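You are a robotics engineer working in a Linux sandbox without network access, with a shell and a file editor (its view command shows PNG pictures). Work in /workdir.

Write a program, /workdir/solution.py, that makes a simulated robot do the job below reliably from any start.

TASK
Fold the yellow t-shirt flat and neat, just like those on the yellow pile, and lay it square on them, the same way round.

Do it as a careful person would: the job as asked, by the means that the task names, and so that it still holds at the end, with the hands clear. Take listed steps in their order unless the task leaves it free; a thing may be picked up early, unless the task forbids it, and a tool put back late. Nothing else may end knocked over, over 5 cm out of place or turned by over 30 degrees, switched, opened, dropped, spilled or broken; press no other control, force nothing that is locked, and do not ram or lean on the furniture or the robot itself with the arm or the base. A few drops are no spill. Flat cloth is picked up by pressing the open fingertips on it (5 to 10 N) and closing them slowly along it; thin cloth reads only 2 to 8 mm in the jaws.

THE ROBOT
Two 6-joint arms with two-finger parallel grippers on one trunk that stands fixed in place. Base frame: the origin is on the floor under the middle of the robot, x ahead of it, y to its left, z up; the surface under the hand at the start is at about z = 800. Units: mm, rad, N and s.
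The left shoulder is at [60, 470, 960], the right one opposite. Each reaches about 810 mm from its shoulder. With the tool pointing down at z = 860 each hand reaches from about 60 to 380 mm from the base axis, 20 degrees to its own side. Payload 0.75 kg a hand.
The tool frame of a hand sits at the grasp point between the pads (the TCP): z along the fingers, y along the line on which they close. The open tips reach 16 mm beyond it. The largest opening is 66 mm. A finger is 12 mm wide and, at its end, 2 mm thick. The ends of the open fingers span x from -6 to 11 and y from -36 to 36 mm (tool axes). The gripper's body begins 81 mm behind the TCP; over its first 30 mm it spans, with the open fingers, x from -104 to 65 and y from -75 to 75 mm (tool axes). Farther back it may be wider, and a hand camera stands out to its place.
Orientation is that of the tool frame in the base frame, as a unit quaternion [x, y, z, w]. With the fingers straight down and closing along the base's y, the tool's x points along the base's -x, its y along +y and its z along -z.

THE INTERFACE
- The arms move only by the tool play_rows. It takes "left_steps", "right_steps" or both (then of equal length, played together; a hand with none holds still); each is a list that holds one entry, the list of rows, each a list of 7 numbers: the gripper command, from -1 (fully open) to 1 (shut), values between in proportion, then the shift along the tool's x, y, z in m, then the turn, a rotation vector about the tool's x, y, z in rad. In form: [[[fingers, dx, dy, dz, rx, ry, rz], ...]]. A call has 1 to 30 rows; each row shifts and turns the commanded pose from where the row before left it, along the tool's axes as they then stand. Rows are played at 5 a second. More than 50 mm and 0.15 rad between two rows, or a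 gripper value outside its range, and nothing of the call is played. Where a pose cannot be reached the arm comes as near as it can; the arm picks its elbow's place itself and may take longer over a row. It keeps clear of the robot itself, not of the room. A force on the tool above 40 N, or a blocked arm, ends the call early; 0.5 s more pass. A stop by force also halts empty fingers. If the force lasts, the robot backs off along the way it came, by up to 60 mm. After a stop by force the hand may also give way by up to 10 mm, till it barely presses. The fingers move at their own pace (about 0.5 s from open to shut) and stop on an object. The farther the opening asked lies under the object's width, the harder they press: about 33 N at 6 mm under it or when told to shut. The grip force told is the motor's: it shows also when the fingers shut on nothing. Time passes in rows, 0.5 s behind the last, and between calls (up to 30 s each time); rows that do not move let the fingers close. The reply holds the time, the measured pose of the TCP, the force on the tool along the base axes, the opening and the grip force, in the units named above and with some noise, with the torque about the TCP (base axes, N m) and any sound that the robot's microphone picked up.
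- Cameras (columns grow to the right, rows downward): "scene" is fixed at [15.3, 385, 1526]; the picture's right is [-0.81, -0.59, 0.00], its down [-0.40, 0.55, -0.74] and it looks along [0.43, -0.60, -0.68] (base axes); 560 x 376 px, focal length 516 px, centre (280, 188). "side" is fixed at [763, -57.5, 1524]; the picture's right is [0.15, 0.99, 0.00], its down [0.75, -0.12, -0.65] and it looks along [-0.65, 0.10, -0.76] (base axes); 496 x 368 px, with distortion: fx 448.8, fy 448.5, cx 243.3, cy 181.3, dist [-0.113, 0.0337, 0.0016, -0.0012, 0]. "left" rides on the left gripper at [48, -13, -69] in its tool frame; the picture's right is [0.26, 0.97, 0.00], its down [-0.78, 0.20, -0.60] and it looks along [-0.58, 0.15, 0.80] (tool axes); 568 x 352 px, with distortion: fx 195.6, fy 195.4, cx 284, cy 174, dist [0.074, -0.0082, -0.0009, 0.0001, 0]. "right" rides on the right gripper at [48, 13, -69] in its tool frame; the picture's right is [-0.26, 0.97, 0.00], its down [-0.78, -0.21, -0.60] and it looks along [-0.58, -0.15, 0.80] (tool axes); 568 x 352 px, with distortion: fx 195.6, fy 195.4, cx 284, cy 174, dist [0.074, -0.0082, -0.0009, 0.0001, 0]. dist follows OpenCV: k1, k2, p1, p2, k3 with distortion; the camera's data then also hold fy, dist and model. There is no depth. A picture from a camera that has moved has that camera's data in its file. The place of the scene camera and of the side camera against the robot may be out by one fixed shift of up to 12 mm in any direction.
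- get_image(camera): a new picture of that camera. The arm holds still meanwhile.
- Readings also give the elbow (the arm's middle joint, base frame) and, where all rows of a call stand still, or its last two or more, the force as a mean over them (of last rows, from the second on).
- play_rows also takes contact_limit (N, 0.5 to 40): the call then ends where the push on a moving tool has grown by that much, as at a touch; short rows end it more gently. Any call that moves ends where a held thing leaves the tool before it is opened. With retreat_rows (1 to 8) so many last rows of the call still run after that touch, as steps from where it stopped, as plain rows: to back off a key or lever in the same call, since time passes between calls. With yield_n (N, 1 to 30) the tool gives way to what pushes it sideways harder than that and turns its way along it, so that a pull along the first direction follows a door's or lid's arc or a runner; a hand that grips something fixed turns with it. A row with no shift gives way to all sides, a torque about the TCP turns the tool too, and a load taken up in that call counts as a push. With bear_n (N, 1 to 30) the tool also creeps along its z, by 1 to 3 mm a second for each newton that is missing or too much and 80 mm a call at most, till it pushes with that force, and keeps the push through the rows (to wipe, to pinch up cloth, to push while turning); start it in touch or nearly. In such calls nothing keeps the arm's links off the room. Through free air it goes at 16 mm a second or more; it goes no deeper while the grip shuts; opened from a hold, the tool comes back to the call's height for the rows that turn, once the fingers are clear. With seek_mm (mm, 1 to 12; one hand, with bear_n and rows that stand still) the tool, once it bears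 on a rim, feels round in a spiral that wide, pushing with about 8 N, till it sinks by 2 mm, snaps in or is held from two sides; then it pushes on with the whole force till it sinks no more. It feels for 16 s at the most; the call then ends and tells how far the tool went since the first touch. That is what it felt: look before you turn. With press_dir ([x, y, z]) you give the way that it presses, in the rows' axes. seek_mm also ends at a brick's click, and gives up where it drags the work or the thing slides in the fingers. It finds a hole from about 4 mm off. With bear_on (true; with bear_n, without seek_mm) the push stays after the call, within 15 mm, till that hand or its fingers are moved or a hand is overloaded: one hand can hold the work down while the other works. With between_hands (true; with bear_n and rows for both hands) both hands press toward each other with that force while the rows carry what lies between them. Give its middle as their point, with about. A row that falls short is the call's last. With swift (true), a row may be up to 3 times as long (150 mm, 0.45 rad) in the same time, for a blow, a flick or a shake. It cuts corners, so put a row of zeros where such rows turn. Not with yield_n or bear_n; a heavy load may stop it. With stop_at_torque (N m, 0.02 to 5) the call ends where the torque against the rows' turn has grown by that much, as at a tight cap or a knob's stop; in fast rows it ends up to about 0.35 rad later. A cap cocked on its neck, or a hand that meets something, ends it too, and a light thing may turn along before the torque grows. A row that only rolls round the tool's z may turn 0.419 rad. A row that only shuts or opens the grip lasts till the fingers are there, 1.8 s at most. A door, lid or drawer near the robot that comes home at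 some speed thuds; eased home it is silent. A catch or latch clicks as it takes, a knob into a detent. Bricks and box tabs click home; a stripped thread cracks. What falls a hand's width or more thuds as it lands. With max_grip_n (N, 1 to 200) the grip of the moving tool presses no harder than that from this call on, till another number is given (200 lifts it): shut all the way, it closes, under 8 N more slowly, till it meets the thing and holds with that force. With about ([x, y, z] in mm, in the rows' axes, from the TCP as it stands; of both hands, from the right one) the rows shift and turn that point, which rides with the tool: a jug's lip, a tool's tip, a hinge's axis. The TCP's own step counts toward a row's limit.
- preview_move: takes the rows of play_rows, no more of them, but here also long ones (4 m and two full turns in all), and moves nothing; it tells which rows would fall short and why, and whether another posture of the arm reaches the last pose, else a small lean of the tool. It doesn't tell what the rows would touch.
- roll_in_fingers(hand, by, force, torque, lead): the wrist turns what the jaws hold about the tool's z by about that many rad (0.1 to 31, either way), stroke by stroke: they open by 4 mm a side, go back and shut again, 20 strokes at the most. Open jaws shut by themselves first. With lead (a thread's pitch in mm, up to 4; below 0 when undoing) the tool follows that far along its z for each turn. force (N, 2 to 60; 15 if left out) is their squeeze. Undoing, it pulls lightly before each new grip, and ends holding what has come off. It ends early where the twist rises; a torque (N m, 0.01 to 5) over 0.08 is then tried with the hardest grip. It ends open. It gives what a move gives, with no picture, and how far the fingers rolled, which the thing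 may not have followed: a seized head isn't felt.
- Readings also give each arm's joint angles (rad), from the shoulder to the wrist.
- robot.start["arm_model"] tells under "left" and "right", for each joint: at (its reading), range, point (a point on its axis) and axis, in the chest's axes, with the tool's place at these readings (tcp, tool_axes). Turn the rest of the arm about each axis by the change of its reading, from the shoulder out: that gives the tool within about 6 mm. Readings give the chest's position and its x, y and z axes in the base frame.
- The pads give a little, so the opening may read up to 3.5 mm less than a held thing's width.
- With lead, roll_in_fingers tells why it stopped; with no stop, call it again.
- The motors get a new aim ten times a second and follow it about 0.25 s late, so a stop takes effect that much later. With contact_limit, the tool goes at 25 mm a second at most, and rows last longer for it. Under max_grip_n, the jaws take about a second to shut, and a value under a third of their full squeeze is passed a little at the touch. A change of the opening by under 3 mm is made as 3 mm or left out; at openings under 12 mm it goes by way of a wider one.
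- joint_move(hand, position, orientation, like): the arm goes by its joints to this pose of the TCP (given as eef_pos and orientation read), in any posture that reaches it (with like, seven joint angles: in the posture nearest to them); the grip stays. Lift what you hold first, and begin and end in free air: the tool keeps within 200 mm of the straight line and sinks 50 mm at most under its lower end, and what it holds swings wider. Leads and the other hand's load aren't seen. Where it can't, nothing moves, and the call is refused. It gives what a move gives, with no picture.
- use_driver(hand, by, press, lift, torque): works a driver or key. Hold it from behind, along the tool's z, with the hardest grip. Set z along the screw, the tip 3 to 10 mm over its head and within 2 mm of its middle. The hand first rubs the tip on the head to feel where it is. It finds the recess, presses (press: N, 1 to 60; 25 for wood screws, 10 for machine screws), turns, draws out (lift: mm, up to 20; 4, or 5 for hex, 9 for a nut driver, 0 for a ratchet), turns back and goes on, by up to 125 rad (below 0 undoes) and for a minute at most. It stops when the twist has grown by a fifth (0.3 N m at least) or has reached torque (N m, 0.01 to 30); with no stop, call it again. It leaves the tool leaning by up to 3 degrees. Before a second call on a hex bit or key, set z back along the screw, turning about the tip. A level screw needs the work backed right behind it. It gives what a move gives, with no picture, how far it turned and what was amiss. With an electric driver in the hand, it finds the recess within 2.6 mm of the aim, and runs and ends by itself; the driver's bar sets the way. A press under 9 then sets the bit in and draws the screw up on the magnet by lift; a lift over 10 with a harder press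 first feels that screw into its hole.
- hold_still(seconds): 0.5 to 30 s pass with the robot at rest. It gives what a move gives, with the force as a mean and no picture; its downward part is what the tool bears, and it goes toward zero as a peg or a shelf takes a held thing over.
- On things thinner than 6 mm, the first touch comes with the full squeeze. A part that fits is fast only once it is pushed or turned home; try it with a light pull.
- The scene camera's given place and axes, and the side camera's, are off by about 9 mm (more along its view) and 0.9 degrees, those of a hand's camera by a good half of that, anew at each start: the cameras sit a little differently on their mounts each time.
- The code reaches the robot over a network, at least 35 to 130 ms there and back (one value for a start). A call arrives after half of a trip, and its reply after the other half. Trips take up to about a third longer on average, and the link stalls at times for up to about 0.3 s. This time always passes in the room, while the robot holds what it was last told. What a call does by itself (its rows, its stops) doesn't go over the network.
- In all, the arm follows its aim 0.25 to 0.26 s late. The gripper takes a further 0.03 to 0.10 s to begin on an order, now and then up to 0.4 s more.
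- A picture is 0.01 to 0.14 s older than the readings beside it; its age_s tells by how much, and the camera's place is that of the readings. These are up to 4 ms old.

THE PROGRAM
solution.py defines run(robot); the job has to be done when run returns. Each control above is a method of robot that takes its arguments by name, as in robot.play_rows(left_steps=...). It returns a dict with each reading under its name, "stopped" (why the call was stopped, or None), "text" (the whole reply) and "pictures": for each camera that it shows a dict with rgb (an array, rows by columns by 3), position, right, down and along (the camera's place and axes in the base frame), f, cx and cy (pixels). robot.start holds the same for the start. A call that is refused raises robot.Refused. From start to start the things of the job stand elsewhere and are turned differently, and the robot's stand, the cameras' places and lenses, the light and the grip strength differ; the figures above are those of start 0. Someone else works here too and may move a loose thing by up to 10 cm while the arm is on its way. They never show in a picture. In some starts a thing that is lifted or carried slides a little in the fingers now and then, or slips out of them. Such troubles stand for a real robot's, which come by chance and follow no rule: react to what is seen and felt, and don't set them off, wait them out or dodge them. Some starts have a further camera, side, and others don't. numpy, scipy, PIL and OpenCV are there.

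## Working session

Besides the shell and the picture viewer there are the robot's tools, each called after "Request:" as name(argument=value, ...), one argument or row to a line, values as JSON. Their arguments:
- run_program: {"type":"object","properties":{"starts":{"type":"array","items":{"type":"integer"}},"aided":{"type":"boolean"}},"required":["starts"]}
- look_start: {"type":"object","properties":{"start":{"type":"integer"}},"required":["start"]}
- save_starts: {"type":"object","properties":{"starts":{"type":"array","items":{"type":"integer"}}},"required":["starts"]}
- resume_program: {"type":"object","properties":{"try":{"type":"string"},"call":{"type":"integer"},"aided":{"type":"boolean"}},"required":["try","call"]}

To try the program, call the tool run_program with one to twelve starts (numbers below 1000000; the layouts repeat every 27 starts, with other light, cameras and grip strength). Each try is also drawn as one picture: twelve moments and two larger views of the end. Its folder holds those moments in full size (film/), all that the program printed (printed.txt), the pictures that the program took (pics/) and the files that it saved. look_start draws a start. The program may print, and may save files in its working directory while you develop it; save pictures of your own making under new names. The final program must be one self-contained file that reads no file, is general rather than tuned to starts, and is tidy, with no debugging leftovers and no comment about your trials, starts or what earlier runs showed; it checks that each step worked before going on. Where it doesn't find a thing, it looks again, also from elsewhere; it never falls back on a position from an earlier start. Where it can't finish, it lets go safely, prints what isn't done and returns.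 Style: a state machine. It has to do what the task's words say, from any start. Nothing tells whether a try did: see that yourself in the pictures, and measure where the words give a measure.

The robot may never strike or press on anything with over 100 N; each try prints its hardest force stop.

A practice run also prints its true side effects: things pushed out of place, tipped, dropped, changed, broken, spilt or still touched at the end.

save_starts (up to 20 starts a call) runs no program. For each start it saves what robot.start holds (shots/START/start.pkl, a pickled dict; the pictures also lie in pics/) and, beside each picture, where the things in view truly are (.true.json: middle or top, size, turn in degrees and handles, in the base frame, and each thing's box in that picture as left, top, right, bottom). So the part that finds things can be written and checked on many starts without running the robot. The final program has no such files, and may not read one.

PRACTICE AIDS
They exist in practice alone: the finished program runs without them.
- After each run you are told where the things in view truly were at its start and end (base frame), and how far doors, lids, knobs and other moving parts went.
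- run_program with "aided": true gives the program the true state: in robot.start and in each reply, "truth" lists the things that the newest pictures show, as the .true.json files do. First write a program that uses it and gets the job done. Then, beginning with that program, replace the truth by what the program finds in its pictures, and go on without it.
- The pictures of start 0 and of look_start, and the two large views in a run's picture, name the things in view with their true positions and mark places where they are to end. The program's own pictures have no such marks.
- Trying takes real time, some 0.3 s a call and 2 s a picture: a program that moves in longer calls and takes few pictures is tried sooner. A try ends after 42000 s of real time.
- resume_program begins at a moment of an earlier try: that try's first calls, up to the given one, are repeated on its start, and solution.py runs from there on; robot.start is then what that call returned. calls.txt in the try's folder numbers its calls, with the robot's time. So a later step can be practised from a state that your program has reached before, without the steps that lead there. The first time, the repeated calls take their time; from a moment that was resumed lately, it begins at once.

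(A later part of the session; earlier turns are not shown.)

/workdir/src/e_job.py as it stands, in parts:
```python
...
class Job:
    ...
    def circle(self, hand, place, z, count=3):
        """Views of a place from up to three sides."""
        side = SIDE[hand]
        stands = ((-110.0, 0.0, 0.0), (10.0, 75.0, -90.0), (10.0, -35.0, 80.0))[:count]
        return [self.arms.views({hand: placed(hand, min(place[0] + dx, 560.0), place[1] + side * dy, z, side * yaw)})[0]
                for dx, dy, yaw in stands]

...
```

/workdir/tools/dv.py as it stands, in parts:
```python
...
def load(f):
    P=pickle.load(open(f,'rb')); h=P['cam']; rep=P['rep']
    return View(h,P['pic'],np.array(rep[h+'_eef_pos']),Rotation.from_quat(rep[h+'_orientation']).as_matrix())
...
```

```bash
cd /workdir; cat src/b_view.py; cat dev/hooks.py dev/r7.py; cat tools/build.sh tools/seq.py tools/pk.py tools/mont.py tools/crop.py
```

```text
# ---------------------------------------------------------------- cameras

class View:
    """A picture from a hand's camera, with the pose that the motors told for it."""

    def __init__(self, hand, picture, place, axes):
        self.hand, self.picture, self.tool = hand, picture, axes
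        self.lines = joint_lines(hand, place, axes)
        self.told = np.array(picture['position'], float), np.column_stack([picture[k] for k in ('right', 'down', 'along')])
        self.position, self.axes = self.told
        self.rgb = np.asarray(picture['rgb'], np.float32)

    def pose(self, errors):
        """The camera's pose under six joint offsets and the turn and shift of its mount."""
        position, rotation = displaced(self.lines, errors[:6], self.told[0] + self.tool @ errors[9:])
        return position, rotation @ turn(self.tool @ errors[6:9]) @ self.told[1]

    def project(self, points):
        x, y, z = np.moveaxis((points - self.position) @ self.axes, -1, 0)
        x, y = x / np.maximum(z, 1e-3), y / np.maximum(z, 1e-3)
        seen = (z > 1) & (x * x + y * y < 3.2)
        r2 = np.minimum(x * x + y * y, 4.0)
        k1, k2, p1, p2, k3 = self.picture.get('dist', np.zeros(5))
        k = 1 + r2 * (k1 + r2 * (k2 + r2 * k3))
        x, y = x * k + 2 * p1 * x * y + p2 * (r2 + 2 * x * x), y * k + p1 * (r2 + 2 * y * y) + 2 * p2 * x * y
        u = self.picture['cx'] + self.picture['f'] * x
        v = self.picture['cy'] + self.picture.get('fy', self.picture['f']) * y
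        return u, v, seen & (u >= 1) & (u <= self.rgb.shape[1] - 2) & (v >= 1) & (v <= self.rgb.shape[0] - 2)

    def flatten(self, image, grid, height=TABLE):
        """The image as it falls on a level plane, and where it does."""
        u, v, seen = self.project(np.dstack([grid.places, np.full(grid.shape, height)]))
        u, v = (np.where(seen, w, -9).astype(np.float32) for w in (u, v))
        return cv2.remap(image.astype(np.float32), u, v, cv2.INTER_LINEAR), seen

    def rays(self, places, height=TABLE):
        return (np.column_stack([places, np.full(len(places), height)]) - self.position) @ self.axes


def landing(position, axes, rays, height=TABLE):
    rays = rays @ axes.T
    return position[:2] + rays[:, :2] * (height - position[2]) / rays[:, 2:]


class Calibration:
    """The offsets of each arm's joints and camera, found by making pictures of the bench agree."""

    SPREAD = np.array([1.0, 0.5, 0.5, 2.2, 1.8, 2.5, 0.35, 0.35, 0.35, 3.0, 3.0, 3.0])
    GRID = Grid(250, 830, -800, 480, 2.5)
    PATCH = 13

    def __init__(self):
        self.errors = {hand: np.zeros(12) for hand in HANDS}

    def correct(self, view):
        view.position, view.axes = view.pose(self.errors[view.hand])
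        return view

    def true_pose(self, hand, place, axes):
        place, rotation = displaced(joint_lines(hand, place, axes), self.errors[hand][:6], place)
        return place, rotation @ axes

    def motor_pose(self, hand, place, axes):
        place, rotation = displaced(joint_lines(hand, place, axes), -self.errors[hand][:6], place)
        return place, rotation @ axes

    def texture(self, view):
        """The bench's grain and marks seen from above, without cloth and fingers."""
        smooth = cv2.GaussianBlur(view.rgb, (0, 0), 1.5) + 2
        foreign = (smooth[..., 2] < 0.53 * smooth[..., 1]) | (smooth.max(-1) < 70)
        foreign = morph(morph(foreign, cv2.MORPH_OPEN, 3), cv2.MORPH_DILATE, 6)
        tone = np.log(view.rgb[..., 1] + 5) + np.log(view.rgb[..., 2] + 5)
        flat, seen = view.flatten(np.dstack([tone, foreign]), self.GRID)
        steep = np.linalg.norm(self.GRID.places - view.position[:2], axis=-1) < 1.7 * (view.position[2] - TABLE)
        good = (seen & steep & (flat[..., 1] < 0.01)).astype(np.float32)
        fine, coarse = (cv2.GaussianBlur(flat[..., 0] * good, (0, 0), s) / (cv2.GaussianBlur(good, (0, 0), s) + 1e-6)
                        for s in (1.0, 5.0))
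        image = (np.tanh((fine - coarse) / 0.15) * good).astype(np.float32)
        inner = cv2.erode(good, np.ones((self.PATCH + 6,) * 2), borderValue=0).astype(np.uint8)
        marks = cv2.goodFeaturesToTrack(image, 50, 0.01, 11, mask=inner, blockSize=9)
        return image, inner, np.zeros((0, 2), int) if marks is None else marks[:, 0].astype(int)

    def match(self, first, second, reach):
        """Rows of (pixel in the first, pixel in the second, sharpness along both axes)."""
        half, rows = self.PATCH, []
        source, target = np.pad(first[0], half), np.pad(second[0], half + reach)
        for u, v in first[2]:
            if not second[1][v, u]:
                continue
            score = cv2.matchTemplate(target[v:v + 2 * (half + reach) + 1, u:u + 2 * (half + reach) + 1],
                                      source[v:v + 2 * half + 1, u:u + 2 * half + 1], cv2.TM_CCOEFF_NORMED)
            _, best, _, (i, j) = cv2.minMaxLoc(score)
            if best < 0.6 or min(i, j) == 0 or max(i, j) == 2 * reach:
                continue
            before, after = np.array([score[j, i - 1], score[j - 1, i]]), np.array([score[j, i + 1], score[j + 1, i]])
            bend = 2 * best - before - after + 1e-5
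            found = np.array([u + i - reach, v + j - reach]) + (after - before) / (2 * bend)
            rows.append([u, v, *found, *np.sqrt(np.minimum(bend, 0.08) / (1.1 - best))])
        return np.array(rows).reshape(-1, 6)

    def solve(self, views):
        """Fits the offsets; returns how many marks agree afterwards."""
        agreed = 0
        for reach, scales in ((24, (15, 6, 3)), (10, (4, 2)), (4, (1.5,))):
            textures = [self.texture(self.correct(view)) for view in views]
            links = []
            for a, b in np.ndindex(len(views), len(views)):
                rows = self.match(textures[a], textures[b], reach) if a != b else []
                if len(rows):
                    links.append((a, b, views[a].rays(self.GRID.place(rows[:, :2])),
                                  views[b].rays(self.GRID.place(rows[:, 2:4])), rows[:, :3:-1]))
            if not links:
                return 0
            for scale in scales:
                agreed = self.adjust(views, links, scale)
        for view in views:
            self.correct(view)
        return agreed

    def adjust(self, views, links, scale):
        spread = np.tile(self.SPREAD, 2)

        def gaps(x):
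            poses = [view.pose(x.reshape(2, 12)[HANDS.index(view.hand)]) for view in views]
            return np.vstack([(landing(*poses[a], p) - landing(*poses[b], q)) * w for a, b, p, q, w in links])

        x = np.concatenate([self.errors[hand] for hand in HANDS])
        gap = gaps(x)
        slope = np.stack([(gaps(x + 0.01 * step) - gap) / 0.01 for step in np.eye(24)], -1)
        change = np.zeros(24)
        for _ in range(12):
            miss = np.linalg.norm(gap + slope @ change, axis=1)
            weight = 1 / (1 + (miss / scale) ** 2) / (3 * scale)
            change = np.linalg.lstsq(np.vstack([(slope * weight[:, None, None]).reshape(-1, 24), np.diag(1 / spread)]),
                                     np.concatenate([-(gap * weight[:, None]).ravel(), -x / spread]), rcond=None)[0]
        self.errors = dict(zip(HANDS, (x + change).reshape(2, 12)))
        return int((miss < 1.5).sum())


# ================================================================ DEV ONLY
import pickle, time, os, traceback
np.set_printoptions(precision=1, suppress=True, linewidth=220)
DEV = dict(state='', n=0, t0=time.time(), calls=0)
def LOG(*a):
    with open('log.txt', 'a') as f: print(*a, file=f)
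_play, _view = Arms.play_rows, Arms.view
def play_rows(self, queue, pressing):
    t = self.reading['time_s']; DEV['calls'] += 1; err = None
    stop = None
    try: stop = _play(self, queue, pressing)
    except Trouble as e: err = e
    o = f"  #{DEV['calls']} rows={len(queue)} t={self.reading['time_s']} dt={self.reading['time_s']-t:.1f} wall={time.time()-DEV['t0']:.0f}"
    for h in HANDS:
        if queue[0][h] != queue[-1][h] or queue[-1][h].grip < 1:
            a = self.actual(h); g = queue[-1][h]
            o += f"\n      {h[0]} {np.array(g[:6]).round().astype(int).tolist()} err={np.subtract(a[:3], g[:3])} F={self.force(h)} open={a.grip}"
    extra = [l for l in self.reading['text'].split('\n') if not l.startswith(('time_s', 'left', 'right', 'chest', 'stops so far'))]
    LOG(o, extra or '', err or '', stop or '')
    if err: raise err
    if DEV.get('peek') and any(queue[-1][h].grip < 1 and queue[0][h] != queue[-1][h] for h in HANDS) and max(queue[-1][h].z for h in HANDS if queue[-1][h].grip < 1) > 800:
        peek(self, 'side' if 'side' in self.robot.start['pictures'] or DEV.get('side') else 'scene')
        for c in DEV.get('also', {}).get(DEV['state'], []): peek(self, c)
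    return stop
def view(self, hand):
    v = _view(self, hand); DEV['n'] += 1; DEV['calls'] += 1
    pickle.dump({'pic': v.picture, 'cam': hand, 'rep': {k: x for k, x in self.reading.items() if k != 'pictures'}}, open(f"v{DEV['n']:03d}_{DEV['state']}_{hand}.pkl", 'wb'))
    for t in self.reading.get('truth', []):
        if 'board' in t['name']: DEV['board'] = t
        if 'folded' in t['name']: DEV['top' if t['centre'][2] > 830 else 'low'] = t
    return v
Arms.play_rows, Arms.view = play_rows, view
def peek(arms, cam):
    r = arms.robot.get_image(camera=cam); p = r['pictures'][cam]; DEV['calls'] += 1
    arms.reading.update({k: v for k, v in r.items() if k != 'truth'})
    cv2.imwrite(f"k{DEV['calls']:03d}_{DEV['state']}_{cam}.png", p['rgb'][..., ::-1])
def save(job, state):
    d = {k: ('NT', type(v).__name__, tuple(v)) if hasattr(v, '_fields') else v for k, v in vars(job).items() if k != 'arms' and isinstance(v, (int, float, str, tuple, list, dict, np.ndarray))}
    if job.shirt is not None: d['shirt'] = ('PATCH', job.shirt.outline)
    d['has_side'] = 'side' in job.arms.robot.start['pictures'] or DEV.get('side', False)
    pickle.dump(dict(job=d, errors=job.arms.calibration.errors, aim=job.arms.aim, goal={h: tuple(p) for h, p in job.arms.goal.items()}, sense=job.arms.sense, state=state, calls=DEV['calls'], n=DEV['n'],
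                     key=[job.arms.reading[k] for k in ('time_s', 'left_eef_pos', 'right_eef_pos')]), open(f"s{DEV['calls']:03d}_{state}.pk", 'wb'))
    pickle.dump(job.arms.calibration.errors, open('cal.pk', 'wb'))
def restore(job):
    import glob
    r = job.arms.reading; best = None
    if r['time_s'] < 1: return None
    for f in sorted(glob.glob('/workdir/runs/*/s[0-9]*.pk')):
        D = pickle.load(open(f, 'rb')); k = D['key']
        e = abs(k[0]-r['time_s'])*.3+np.abs(np.subtract(k[1], r['left_eef_pos'])).sum()+np.abs(np.subtract(k[2], r['right_eef_pos'])).sum()
        if best is None or e < best[0]: best = e, f, D
    e, f, D = best; LOG('restored', f, e); print('restored', f, round(e, 1))
    for k, v in D['job'].items():
        if isinstance(v, tuple) and isinstance(v[0], str) and v[0] == 'NT': v = globals()[v[1]](*v[2])
        elif isinstance(v, tuple) and isinstance(v[0], str) and v[0] == 'PATCH':
            S = Sight([], Grid(150, 950, -850, 460, 2.0)); S.seen[:] = True; v = Patch(S, v[1])
        setattr(job, k, v)
    DEV['side'] = D['job'].get('has_side')
    job.arms.calibration.errors = D['errors']; job.arms.aim = D['aim']; job.arms.goal = {h: Pose(*p) for h, p in D['goal'].items()}
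    job.arms.sense = D.get('sense', job.arms.sense)
    DEV['calls'], DEV['n'] = D['calls'], D['n']
    return D['state']
def note(job, state):
    DEV['state'] = state; save(job, state); LOG('==', state, 'call', DEV['calls'], 't', job.arms.reading['time_s'])
    for t in job.arms.reading.get('truth', []):
        if t['name'] == 'yellow t-shirt': LOG('   truth', np.array(t['own_corners'], int).tolist(), 'neck', t['neck'], 'top', t['top_z'], 'corners', np.array(t['corners'], int).tolist())
    if 'board' in DEV: LOG('   board truth', DEV['board']['centre'], DEV['board']['yaw'] + 90, 'top', DEV.get('top', {}).get('centre'), DEV.get('top', {}).get('yaw'), 'seen', job.board and (job.board.centre, round(heading(job.board.along))))
_shows = Job.shows_print
def shows_print(self, views, place, height):
    P = Sight(views, Grid(place[0] - 160, place[0] + 160, place[1] - 160, place[1] + 160, 2.0), height).patches()
    own = _shows(self, views, place, height)
    t = [t for t in self.arms.reading.get('truth', []) if t['name'] == 'yellow t-shirt']
    up = own
    if t:
        d = np.linalg.norm(np.array(t[0]['own_corners'])[2:, :2] - self.arms.goal['right'].place, axis=1); up = bool(d[1] < d[0])
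    LOG('   print', P and P[0].print_near(place, 70), place, 'own', own, 'truth', t and up)
    return up if DEV.get('true_face') else own
Job.shows_print = shows_print
_step = Job.step
def step(self, state):
    note(self, state)
    new = _step(self, state)
    if new in ('recover', 'give_up'): LOG('TROUBLE in', state)
    print(round(self.arms.reading['time_s']), state, end=' | ')
    return new
Job.step = step
def run(robot):
    job = Job(robot)
    state = restore(job) or 'calibrate'
    DEV['true_face'] = True
    DEV['peek'] = True
    while state != 'done':
        if job.arms.reading['time_s'] > 290 and state in ('assess', 'hang_out', 'recover', 'lay_flat') or state == 'clear_pile' or (job.troubles > 3):
            print('dev stop'); break
        state = job.step(state)
    note(job, state)
#!/bin/bash
cd /workdir; cat src/[a-y]_*.py dev/hooks.py dev/$1.py > solution.py; python3 -m py_compile solution.py && echo built
"""seq.py RUN starts|all states [res] [box]: ortho photos of each group of views made in these states"""
exec(open('/workdir/tools/st.py').read().split("if __name__")[0])
def groups(d,states):
    out=[]; last=None
    for f in sorted(glob.glob(d+'/v*.pkl')):
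        st=os.path.basename(f)[5:].rsplit('_',1)[0]; t=pickle.load(open(f,'rb'))['rep']['time_s']
        if last is None or st!=last[0] or t-last[1]>5: out.append((st,[]))
        out[-1][1].append(f); last=st,t
    return [g for g in out if g[0] in states]
if __name__=='__main__':
    res=float(sys.argv[4]) if len(sys.argv)>4 else 2.; box=eval(sys.argv[5]) if len(sys.argv)>5 else (240,760,-380,320); G=Grid(*box,res); ims=[]; lab=[]
    for d in runs(sys.argv[1]):
        if sys.argv[2]!='all' and d.split('start')[1].split('_')[0] not in sys.argv[2].split(','): continue
        C=calib(d)
        for st,F in groups(d,sys.argv[3].split(',')):
            V=[C.correct(load(f)) for f in F]; im=photo(V,G); ticks(im,G)
            for p in Sight(V,G).patches()[:1]: draw(im,G,p.outline)
            marks(im,G,F[-1]); ims.append(im); lab.append(d.split('/')[-1].replace('start','')+' '+st)
    sheet(ims,int(1800/G.shape[1]),'/workdir/view/a.png',lab)
"""pk.py RUN starts: pack and final stack close up"""
exec(open('/workdir/tools/st.py').read().split("if __name__")[0])
ims=[];lab=[]
for st,box,h in (('check_pack',(290,590,-60,270),815),('inspect',(250,560,-360,-30),865)):
  for d in runs(sys.argv[1]):
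    if sys.argv[2]!='all' and d.split('start')[1].split('_')[0] not in sys.argv[2].split(','): continue
    F=last_views(d,st)
    if not F: continue
    C=calib(d); V=[C.correct(load(f)) for f in F]; G=Grid(*box,0.8)
    im=photo(V,G,h); ticks(im,G); marks(im,G,F[-1]); ims.append(im); lab.append(d.split('/')[-1].replace('start',''))
sheet(ims,4,'/workdir/view/a.png',lab)
import sys, cv2, numpy as np, pickle
# mont.py out cols scale files...
out, cols, sc = sys.argv[1], int(sys.argv[2]), float(sys.argv[3])
ims=[]
for f in sys.argv[4:]:
    im = pickle.load(open(f,'rb'))['pic']['rgb'][...,::-1].copy() if f.endswith('pkl') else cv2.imread(f)
    im = cv2.resize(im,None,fx=sc,fy=sc,interpolation=cv2.INTER_CUBIC if sc>1 else cv2.INTER_AREA)
    cv2.putText(im,f.split('/')[-1].rsplit('.',1)[0],(4,16),0,0.55,(0,0,255),2); ims.append(im)
H=max(i.shape[0] for i in ims); W=max(i.shape[1] for i in ims)
rows=-(-len(ims)//cols); S=np.zeros((rows*H,cols*W,3),np.uint8)
for k,i in enumerate(ims): S[k//cols*H:k//cols*H+i.shape[0],k%cols*W:k%cols*W+i.shape[1]]=i
cv2.imwrite(out,S)
"""crop.py out cols scale x0,y0,x1,y1 files"""
import sys,cv2,numpy as np,os
out,cols,sc=sys.argv[1],int(sys.argv[2]),float(sys.argv[3]); x0,y0,x1,y1=eval(sys.argv[4]); ims=[]
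for f in sys.argv[5:]:
    im=cv2.resize(cv2.imread(f)[y0:y1,x0:x1],None,fx=sc,fy=sc,interpolation=cv2.INTER_CUBIC); cv2.putText(im,f.split('/')[-2][:3]+f.split('start')[1].split('/')[0].rjust(3,'_')+' '+os.path.basename(f)[:-4],(3,14),0,.5,(0,0,255),1); ims.append(im)
ims+=[ims[0]*0]*(-len(ims)%cols); cv2.imwrite(out,np.vstack([np.hstack(ims[i:i+cols]) for i in range(0,len(ims),cols)]))
```

```bash
cd /workdir; export OMP_NUM_THREADS=1; ls runs/021_start45/k*lay_flat* runs/021_start48/k*lay_flat* runs/021_start40/k*lay_flat*; python3 tools/mont.py view/a.png 4 0.95 runs/021_start45/k081* runs/021_start45/k083* runs/021_start45/k098* runs/021_start45/k100* runs/021_start48/k063* runs/021_start48/k065* runs/021_start40/k069* runs/021_start40/k071*
```

```text
runs/021_start40/k052_lay_flat_side.png
runs/021_start40/k054_lay_flat_side.png
runs/021_start40/k058_lay_flat_side.png
runs/021_start40/k069_lay_flat_side.png
runs/021_start40/k071_lay_flat_side.png
runs/021_start40/k075_lay_flat_side.png
runs/021_start45/k047_lay_flat_side.png
runs/021_start45/k049_lay_flat_side.png
runs/021_start45/k053_lay_flat_side.png
runs/021_start45/k064_lay_flat_side.png
runs/021_start45/k066_lay_flat_side.png
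runs/021_start45/k070_lay_flat_side.png
runs/021_start45/k081_lay_flat_side.png
runs/021_start45/k083_lay_flat_side.png
runs/021_start45/k087_lay_flat_side.png
runs/021_start45/k098_lay_flat_side.png
runs/021_start45/k100_lay_flat_side.png
runs/021_start45/k104_lay_flat_side.png
runs/021_start48/k049_lay_flat_side.png
runs/021_start48/k051_lay_flat_side.png
runs/021_start48/k055_lay_flat_side.png
runs/021_start48/k063_lay_flat_side.png
runs/021_start48/k065_lay_flat_side.png
runs/021_start48/k069_lay_flat_side.png
runs/021_start48/k208_lay_flat_side.png
```

View /workdir/view/a.png

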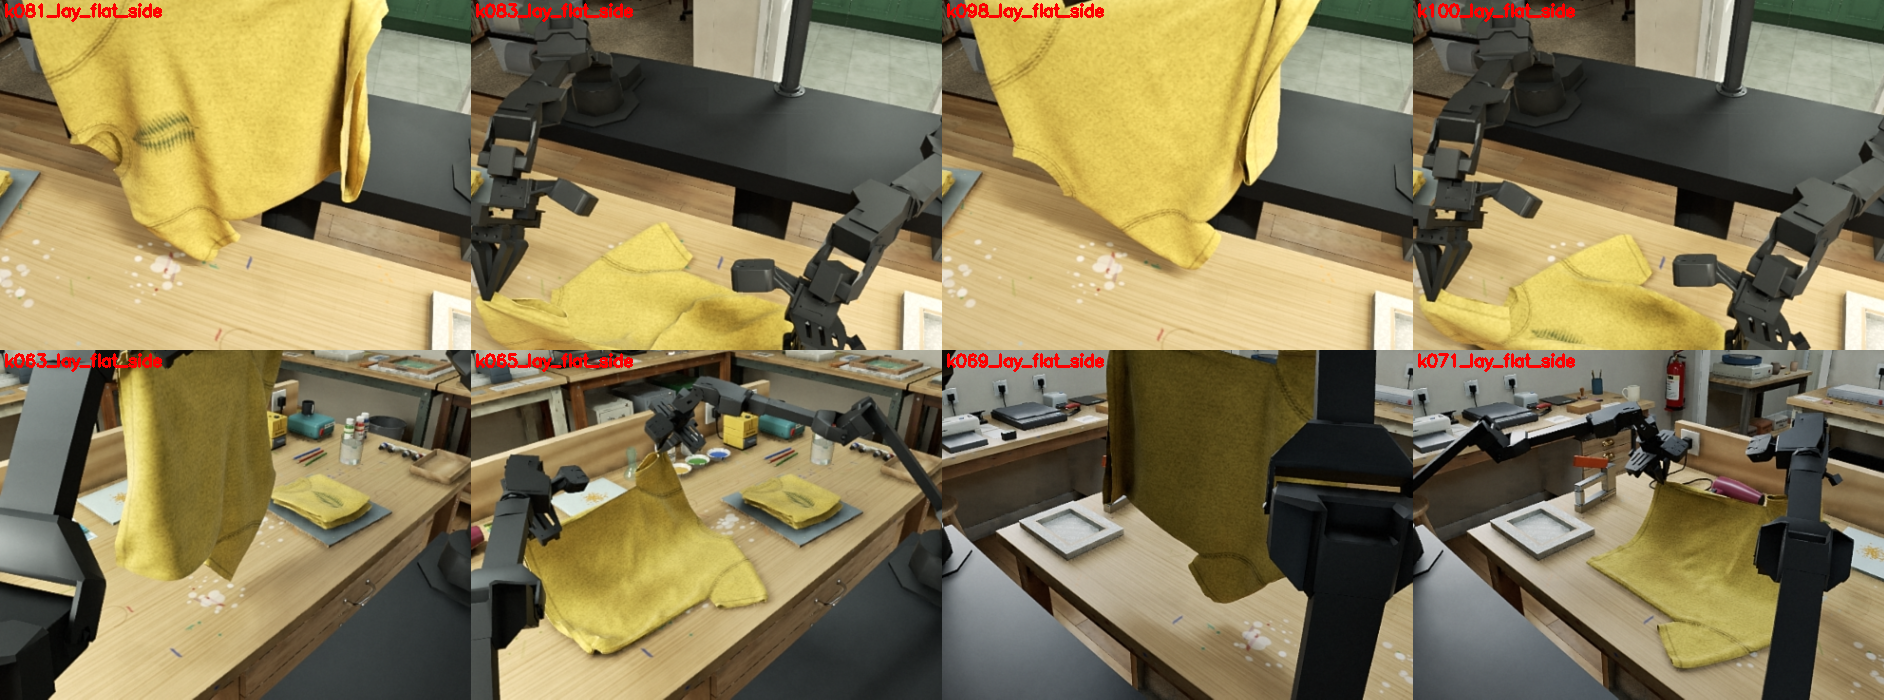

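```bash
cd /workdir; export OMP_NUM_THREADS=1; python3 tools/seq.py 021 45,48,40 assess 1.6 "(240,760,-330,260)"; for s in 45 48 40 27 28 32; do echo "--- $s"; grep -A22 "== lay_flat" runs/021_start$s/log.txt | grep -E "^      [lr] \[[0-9-]+, [0-9-]+, 13[0-9][0-9]" | cut -c1-120; done
```

```text
--- 45
      l [431, 94, 1320, -150, 48, -28] err=[-5.7 -1.5  2. ] F=[ 0.4 -2.6 -2.2] open=3.9
      r [514, -253, 1320, -57, 49, 14] err=[-5.1  0.9  5.9] F=[0.1 2.3 2.3] open=3.6   
      l [431, 94, 1320, -90, 48, -28] err=[-3.7 -0.9 -0.9] F=[ 1.1 -0.2 -1.5] open=3.1
      r [514, -253, 1320, 101, 49, 14] err=[  7.3  11.1 -15. ] F=[-0.8 -0.6 -3.5] open=2.6   
      l [431, 94, 1320, -90, 48, -28] err=[-13.    0.6   3.8] F=[ 1.3 -0.6 -2.6] open=3.9
      r [514, -253, 1320, 104, 49, 14] err=[ 4.  -1.7 -0. ] F=[-2.7 -0.8 -4.8] open=2.9   
      l [431, 94, 1320, -90, 48, -28] err=[-1.2 -0.6  7.6] F=[-0.6 -0.1 -3.1] open=4.4
      r [514, -253, 1320, 105, 49, 14] err=[ 4.2  2.1 -9.3] F=[-2.8 -1.1 -3.2] open=3.1   
--- 48
      l [383, 94, 1320, -90, 43, -27] err=[ 1.7 -4.4 -6.6] F=[-1.   1.1 -4.6] open=3.8
      r [466, -253, 1320, 97, 45, 13] err=[-1.6 -1.3 -1.3] F=[-2.3 -0.4 -4.9] open=3.5   
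      l [383, 94, 1320, -90, 43, -27] err=[-4.2 -1.7  4. ] F=[-1.6  2.7 -6.3] open=3.0
      r [466, -253, 1320, 104, 45, 13] err=[-1.2 -1.9  1.2] F=[-3.3 -1.3 -6.1] open=2.7   
      l [383, 94, 1320, -90, 43, -27] err=[ 0.8 -5.5 -8.4] F=[-0.8 -0.9 -5.1] open=3.8
      r [466, -253, 1320, 105, 45, 13] err=[-8.3 -0.9  4.4] F=[-3.4  0.7 -6.4] open=1.4   
      l [383, 94, 1320, -90, 43, -27] err=[ 1.4 -4.3 -7. ] F=[-0.7  1.3 -3.5] open=3.8
--- 40
      l [375, 94, 1320, -90, 43, -28] err=[ 0.2 -2.2 -3.2] F=[-0.5  0.4 -2.4] open=3.8
      r [458, -253, 1320, 102, 43, 12] err=[-6.   1.9  3.7] F=[-0.5  0.2 -2.1] open=3.6   
      l [375, 94, 1320, -90, 43, -28] err=[1.1 0.2 0.4] F=[-2.2  1.9 -4.5] open=3.6
      r [458, -253, 1320, 103, 43, 12] err=[-4.  -1.4  4.6] F=[-3.5 -1.1 -6.3] open=2.4   
--- 27
      l [379, 94, 1320, -120, 43, -27] err=[-4.9 -3.   1.5] F=[-1.5  2.4 -6. ] open=3.4
      r [462, -253, 1320, -75, 43, 12] err=[-4.7  3.1  3.2] F=[-4.   0.3 -5.9] open=3.8   
      l [379, 94, 1320, -90, 43, -27] err=[-0.7 -1.8  4.1] F=[-1.5  3.7 -6. ] open=3.4
      r [462, -253, 1320, 97, 43, 12] err=[-3.9  2.   0. ] F=[0.2 0.6 3. ] open=3.0   
      l [379, 94, 1320, -90, 43, -27] err=[-1.3  2.2  6. ] F=[-0.9  2.  -4.2] open=3.4
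      r [462, -253, 1320, 105, 43, 12] err=[ 1.2 -2.  -2.3] F=[-4.5 -2.7 -6.9] open=3.2   
--- 28
      l [385, 94, 1320, -130, 44, -27] err=[-0.5 -0.9  2.7] F=[-0.7  2.5 -3.9] open=3.2
      r [468, -253, 1320, -73, 45, 13] err=[-2.1 -3.   2.7] F=[-4.1 -2.4 -5.6] open=1.9   
      l [385, 94, 1320, -90, 44, -27] err=[-1.8 -1.6 -1.7] F=[-1.7  2.9 -3.6] open=3.2
      r [468, -253, 1320, 102, 45, 13] err=[ 0.7 -2.6 -1.5] F=[-1.6 -2.  -5.1] open=3.0   
      l [385, 94, 1320, -90, 44, -27] err=[ 1.2 -2.2 -1.7] F=[ 1.5 -2.   2.4] open=2.7
      r [468, -253, 1320, 105, 45, 13] err=[-0.2 -4.9  1.8] F=[-4.1 -1.6 -6.7] open=3.2   
--- 32
      l [375, 94, 1320, -90, 43, -28] err=[-0.5 -5.6 -7.6] F=[-0.6 -0.3 -2.8] open=4.1
      r [458, -253, 1320, 103, 43, 12] err=[0.4 0.  0.5] F=[-4.3 -1.6 -6.4] open=3.5   
      l [375, 94, 1320, -90, 43, -28] err=[-0.1 -3.5 -3. ] F=[ 1.9 -3.   3.7] open=2.8
      r [458, -253, 1320, 105, 43, 12] err=[ 1.3 -2.2 -1. ] F=[-4.4 -1.3 -6.4] open=2.8   
```

View /workdir/view/a.png

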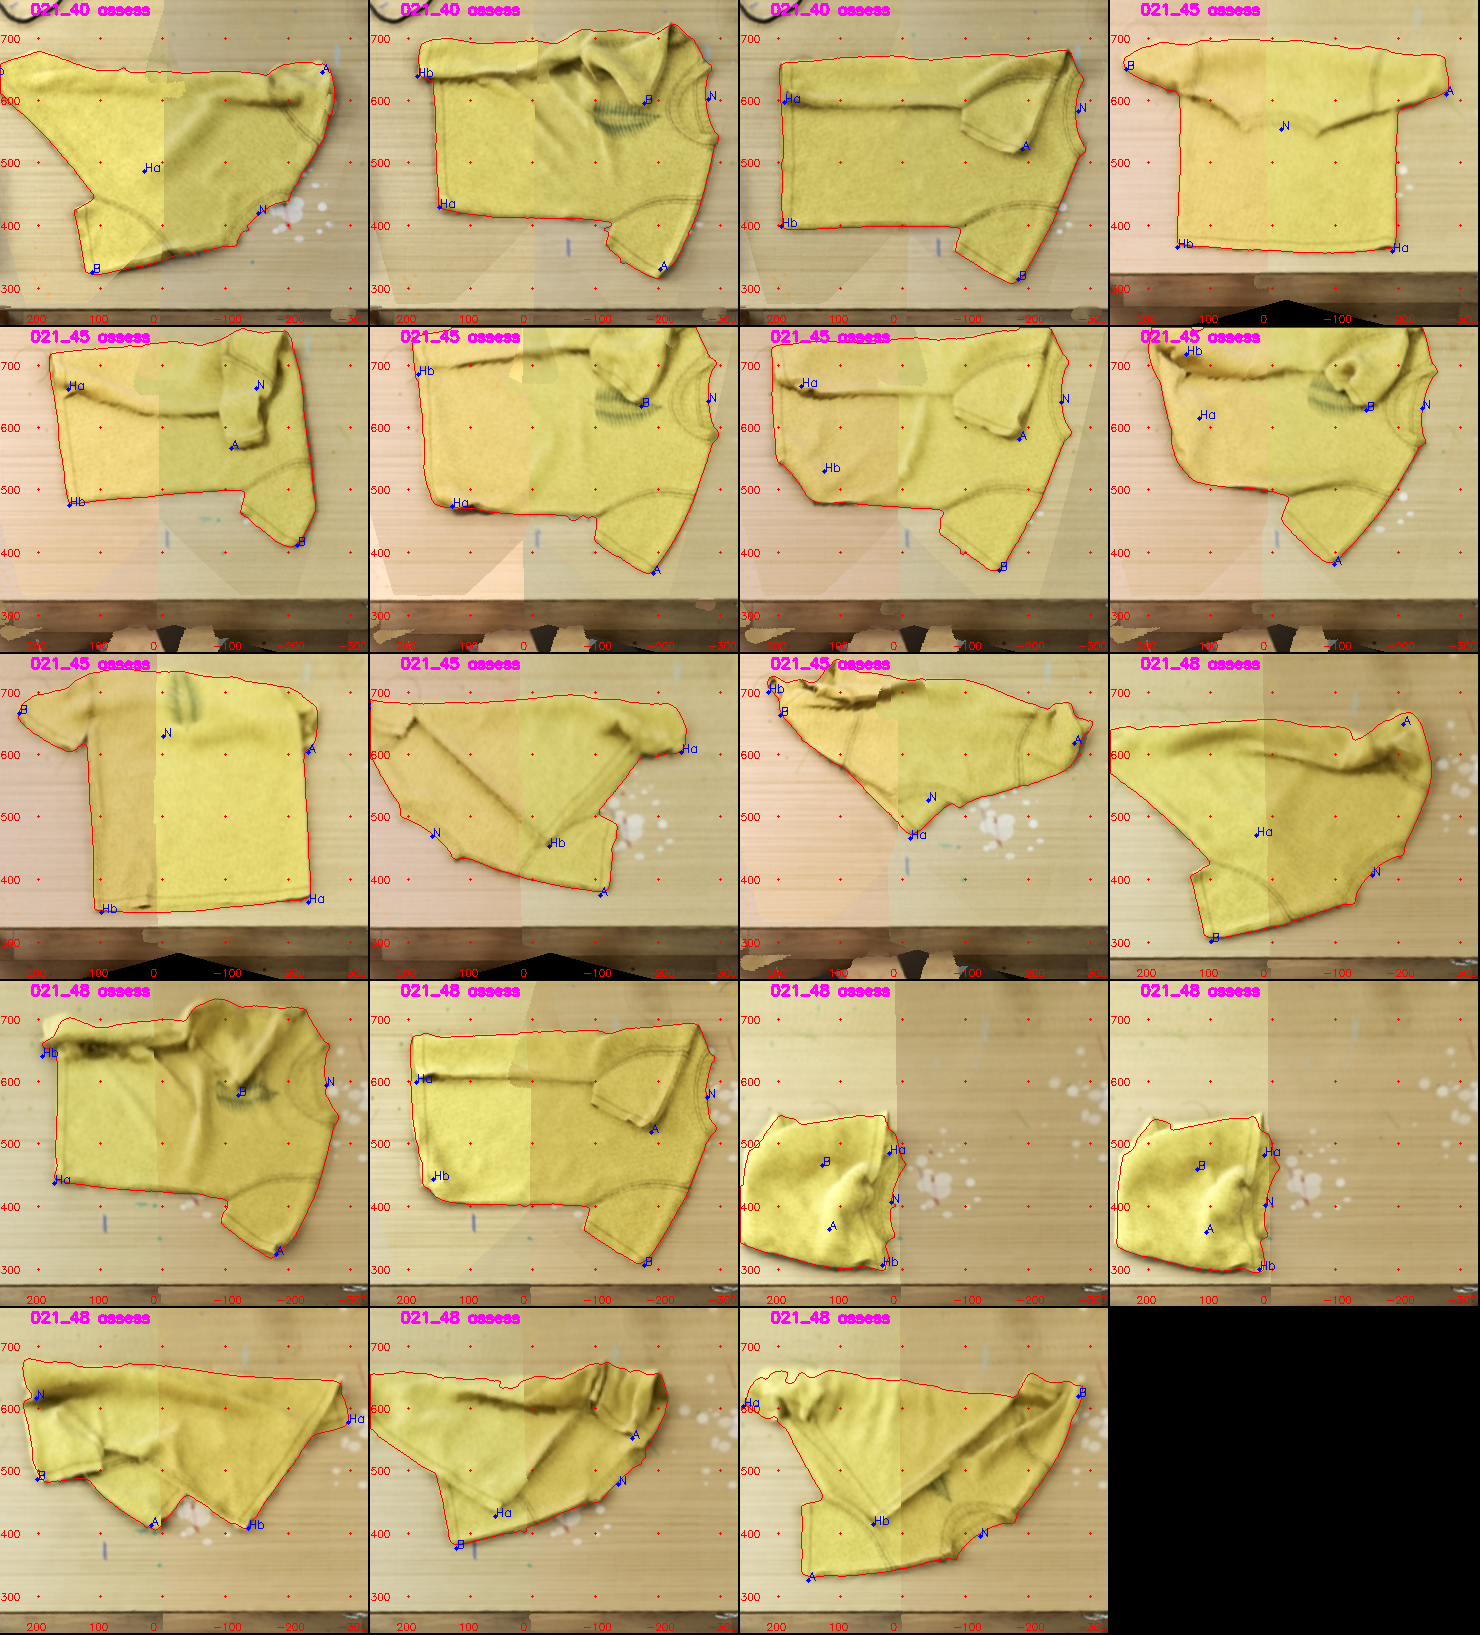

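```bash
cd /workdir; export OMP_NUM_THREADS=1; cat > /tmp/bar.py <<'E'
import pickle,cv2,numpy as np,glob
ims=[]
for s in (0,18,3,1,2,4,5,6):
    try: S=pickle.load(open(f'/workdir/shots/{s}/start.pkl','rb'))
    except Exception as e: print(e); continue
    for cam in ('side','scene'):
        if cam not in S['pictures']: continue
        p=S['pictures'][cam]; pos=np.array(p['position']); ax=np.column_stack([p[k] for k in ('right','down','along')])
        if pos[0]<400 and abs(pos[1])<600: continue
        im=p['rgb'][...,::-1].copy()
        def pr(P):
            x,y,z=((P-pos)@ax).T; x,y=x/z,y/z; r2=x*x+y*y; k1,k2,p1,p2,k3=p.get('dist',np.zeros(5)); k=1+r2*(k1+r2*k2)
            return np.column_stack([p['cx']+p['f']*x*k,p['cy']+p.get('fy',p['f'])*y*k])
        for x,z,c in ((160,833,(0,0,255)),(200,833,(0,255,0)),(120,833,(255,0,0))):
            P=np.column_stack([np.full(20,x),np.linspace(-400,400,20),np.full(20,z)]); 
            for q in pr(P).astype(int): cv2.circle(im,tuple(q.tolist()),1,c,-1)
        cv2.putText(im,f'{s} {cam} {pos.round()}',(3,14),0,.5,(255,0,255),1); ims.append(cv2.resize(im,(600,420)))
ims=ims[:6]; ims+=[ims[0]*0]*(-len(ims)%3)
cv2.imwrite('/workdir/view/a.png',np.vstack([np.hstack(ims[i:i+3]) for i in range(0,len(ims),3)]))
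E
python3 /tmp/bar.py; for s in 27 28 32 39 40 45 48 51; do echo -n "$s: "; grep -A14 "== spread" runs/021_start$s/log.txt | grep -E "^      l \[[0-9-]+, [0-9-]+, (1190|832)" | head -4 | cut -c7-75 | tr '\n' ';'; echo; done
```

```text
27: l [364, 246, 1190, 0, 8, -6] err=[ 1.  -0.2 -1.4] F=[-0.3 -1.1 -3.1] ;l [364, 260, 1190, 0, 8, -6] err=[ 1.2 -3.5 -1.5] F=[ 3.4 -7.2  4.1] ;
28: l [370, 246, 1190, 0, 8, -6] err=[ 1.2 -1.8  1. ] F=[ 1.6 -2.1 -2. ] ;l [370, 260, 1190, 0, 8, -6] err=[ 0.4 -5.2 -1.7] F=[ 3.9 -6.3  2.4] ;l [370, 274, 1190, 0, 8, -5] err=[ 0.3 -8.6 -1.8] F=[ 3.7 -9.6  2.8] ;
32: l [360, 246, 1190, 0, 8, -6] err=[0.8 1.2 1.3] F=[-0.1  0.3 -3.4] ope;l [360, 260, 1190, 0, 8, -6] err=[ 0.3 -0.8  1.5] F=[ 3.7 -3.4  3.2] ;l [360, 274, 1190, 0, 8, -5] err=[ 0.1 -1.5  0.4] F=[ 2.7 -4.3  3.3] ;l [360, 288, 1190, 0, 9, -5] err=[ 0.2 -4.7  0.9] F=[ 2.7 -6.9  2.4] ;
39: l [410, 246, 1190, 0, 8, -5] err=[ 3.9  0.6 -3.1] F=[ 0. -2. -2.] ope;l [410, 260, 1190, 0, 9, -5] err=[ 2.7 -3.1 -2. ] F=[ 1.8 -4.1  0.2] ;l [410, 274, 1190, 0, 9, -5] err=[ 0.6 -7.3 -2.8] F=[ 4.4 -8.5  4.6] ;
40: l [360, 246, 1190, 0, 8, -6] err=[2.7 2.6 5.4] F=[ 0.4 -1.2 -1.5] ope;l [360, 260, 1190, 0, 8, -6] err=[2.  1.  2.8] F=[ 2.1 -3.6  3. ] ope;l [360, 274, 1190, 0, 8, -5] err=[ 1.3 -0.7  2.1] F=[ 3.7 -3.9  2.9] ;l [360, 288, 1190, 0, 9, -5] err=[ 1.2 -3.   0.9] F=[ 3.9 -6.8  2.7] ;
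45: l [416, 246, 1190, 0, 8, -5] err=[-0.9 -2.6 -0.3] F=[ 0.  -1.4 -2.8] ;l [416, 260, 1190, 0, 9, -5] err=[-1.8 -6.  -1.2] F=[ 4.9 -6.6  4.3] ;l [416, 246, 1190, 0, 8, -5] err=[-3.8 -9.3  0.2] F=[ 0.4 -8.  -2.1] ;l [416, 246, 1190, 0, 8, -5] err=[ 1.7 -1.2  4.4] F=[-1.3 -0.4 -1.9] ;
48: l [368, 246, 1190, 0, 8, -6] err=[ 1.1 -0.4 -1.6] F=[ 0.1 -0.8 -3.1] ;l [368, 260, 1190, 0, 8, -6] err=[ 1.3 -0.7  0.1] F=[ 2.5 -2.7  2.5] ;l [368, 274, 1190, 0, 8, -5] err=[ 0.9 -0.8 -0.3] F=[ 2.9 -3.7  3.1] ;l [368, 288, 1190, 0, 9, -5] err=[-1.  -4.1  0.7] F=[ 2.6 -5.8  2.1] ;
51: l [358, 246, 1190, 0, 8, -6] err=[-0.4  0.8  0.9] F=[-0.2 -2.1 -2.7] ;l [358, 260, 1190, 0, 8, -6] err=[-0.3 -2.5 -0.5] F=[ 3.4 -6.4  2.8] ;l [358, 246, 1190, 0, 8, -6] err=[-3.4 -1.6  2.1] F=[-1.1 -1.6 -2.2] ;l [358, 260, 1190, 0, 8, -6] err=[-3.  -2.4  1.1] F=[ 2.9 -5.2  2.9] ;
```

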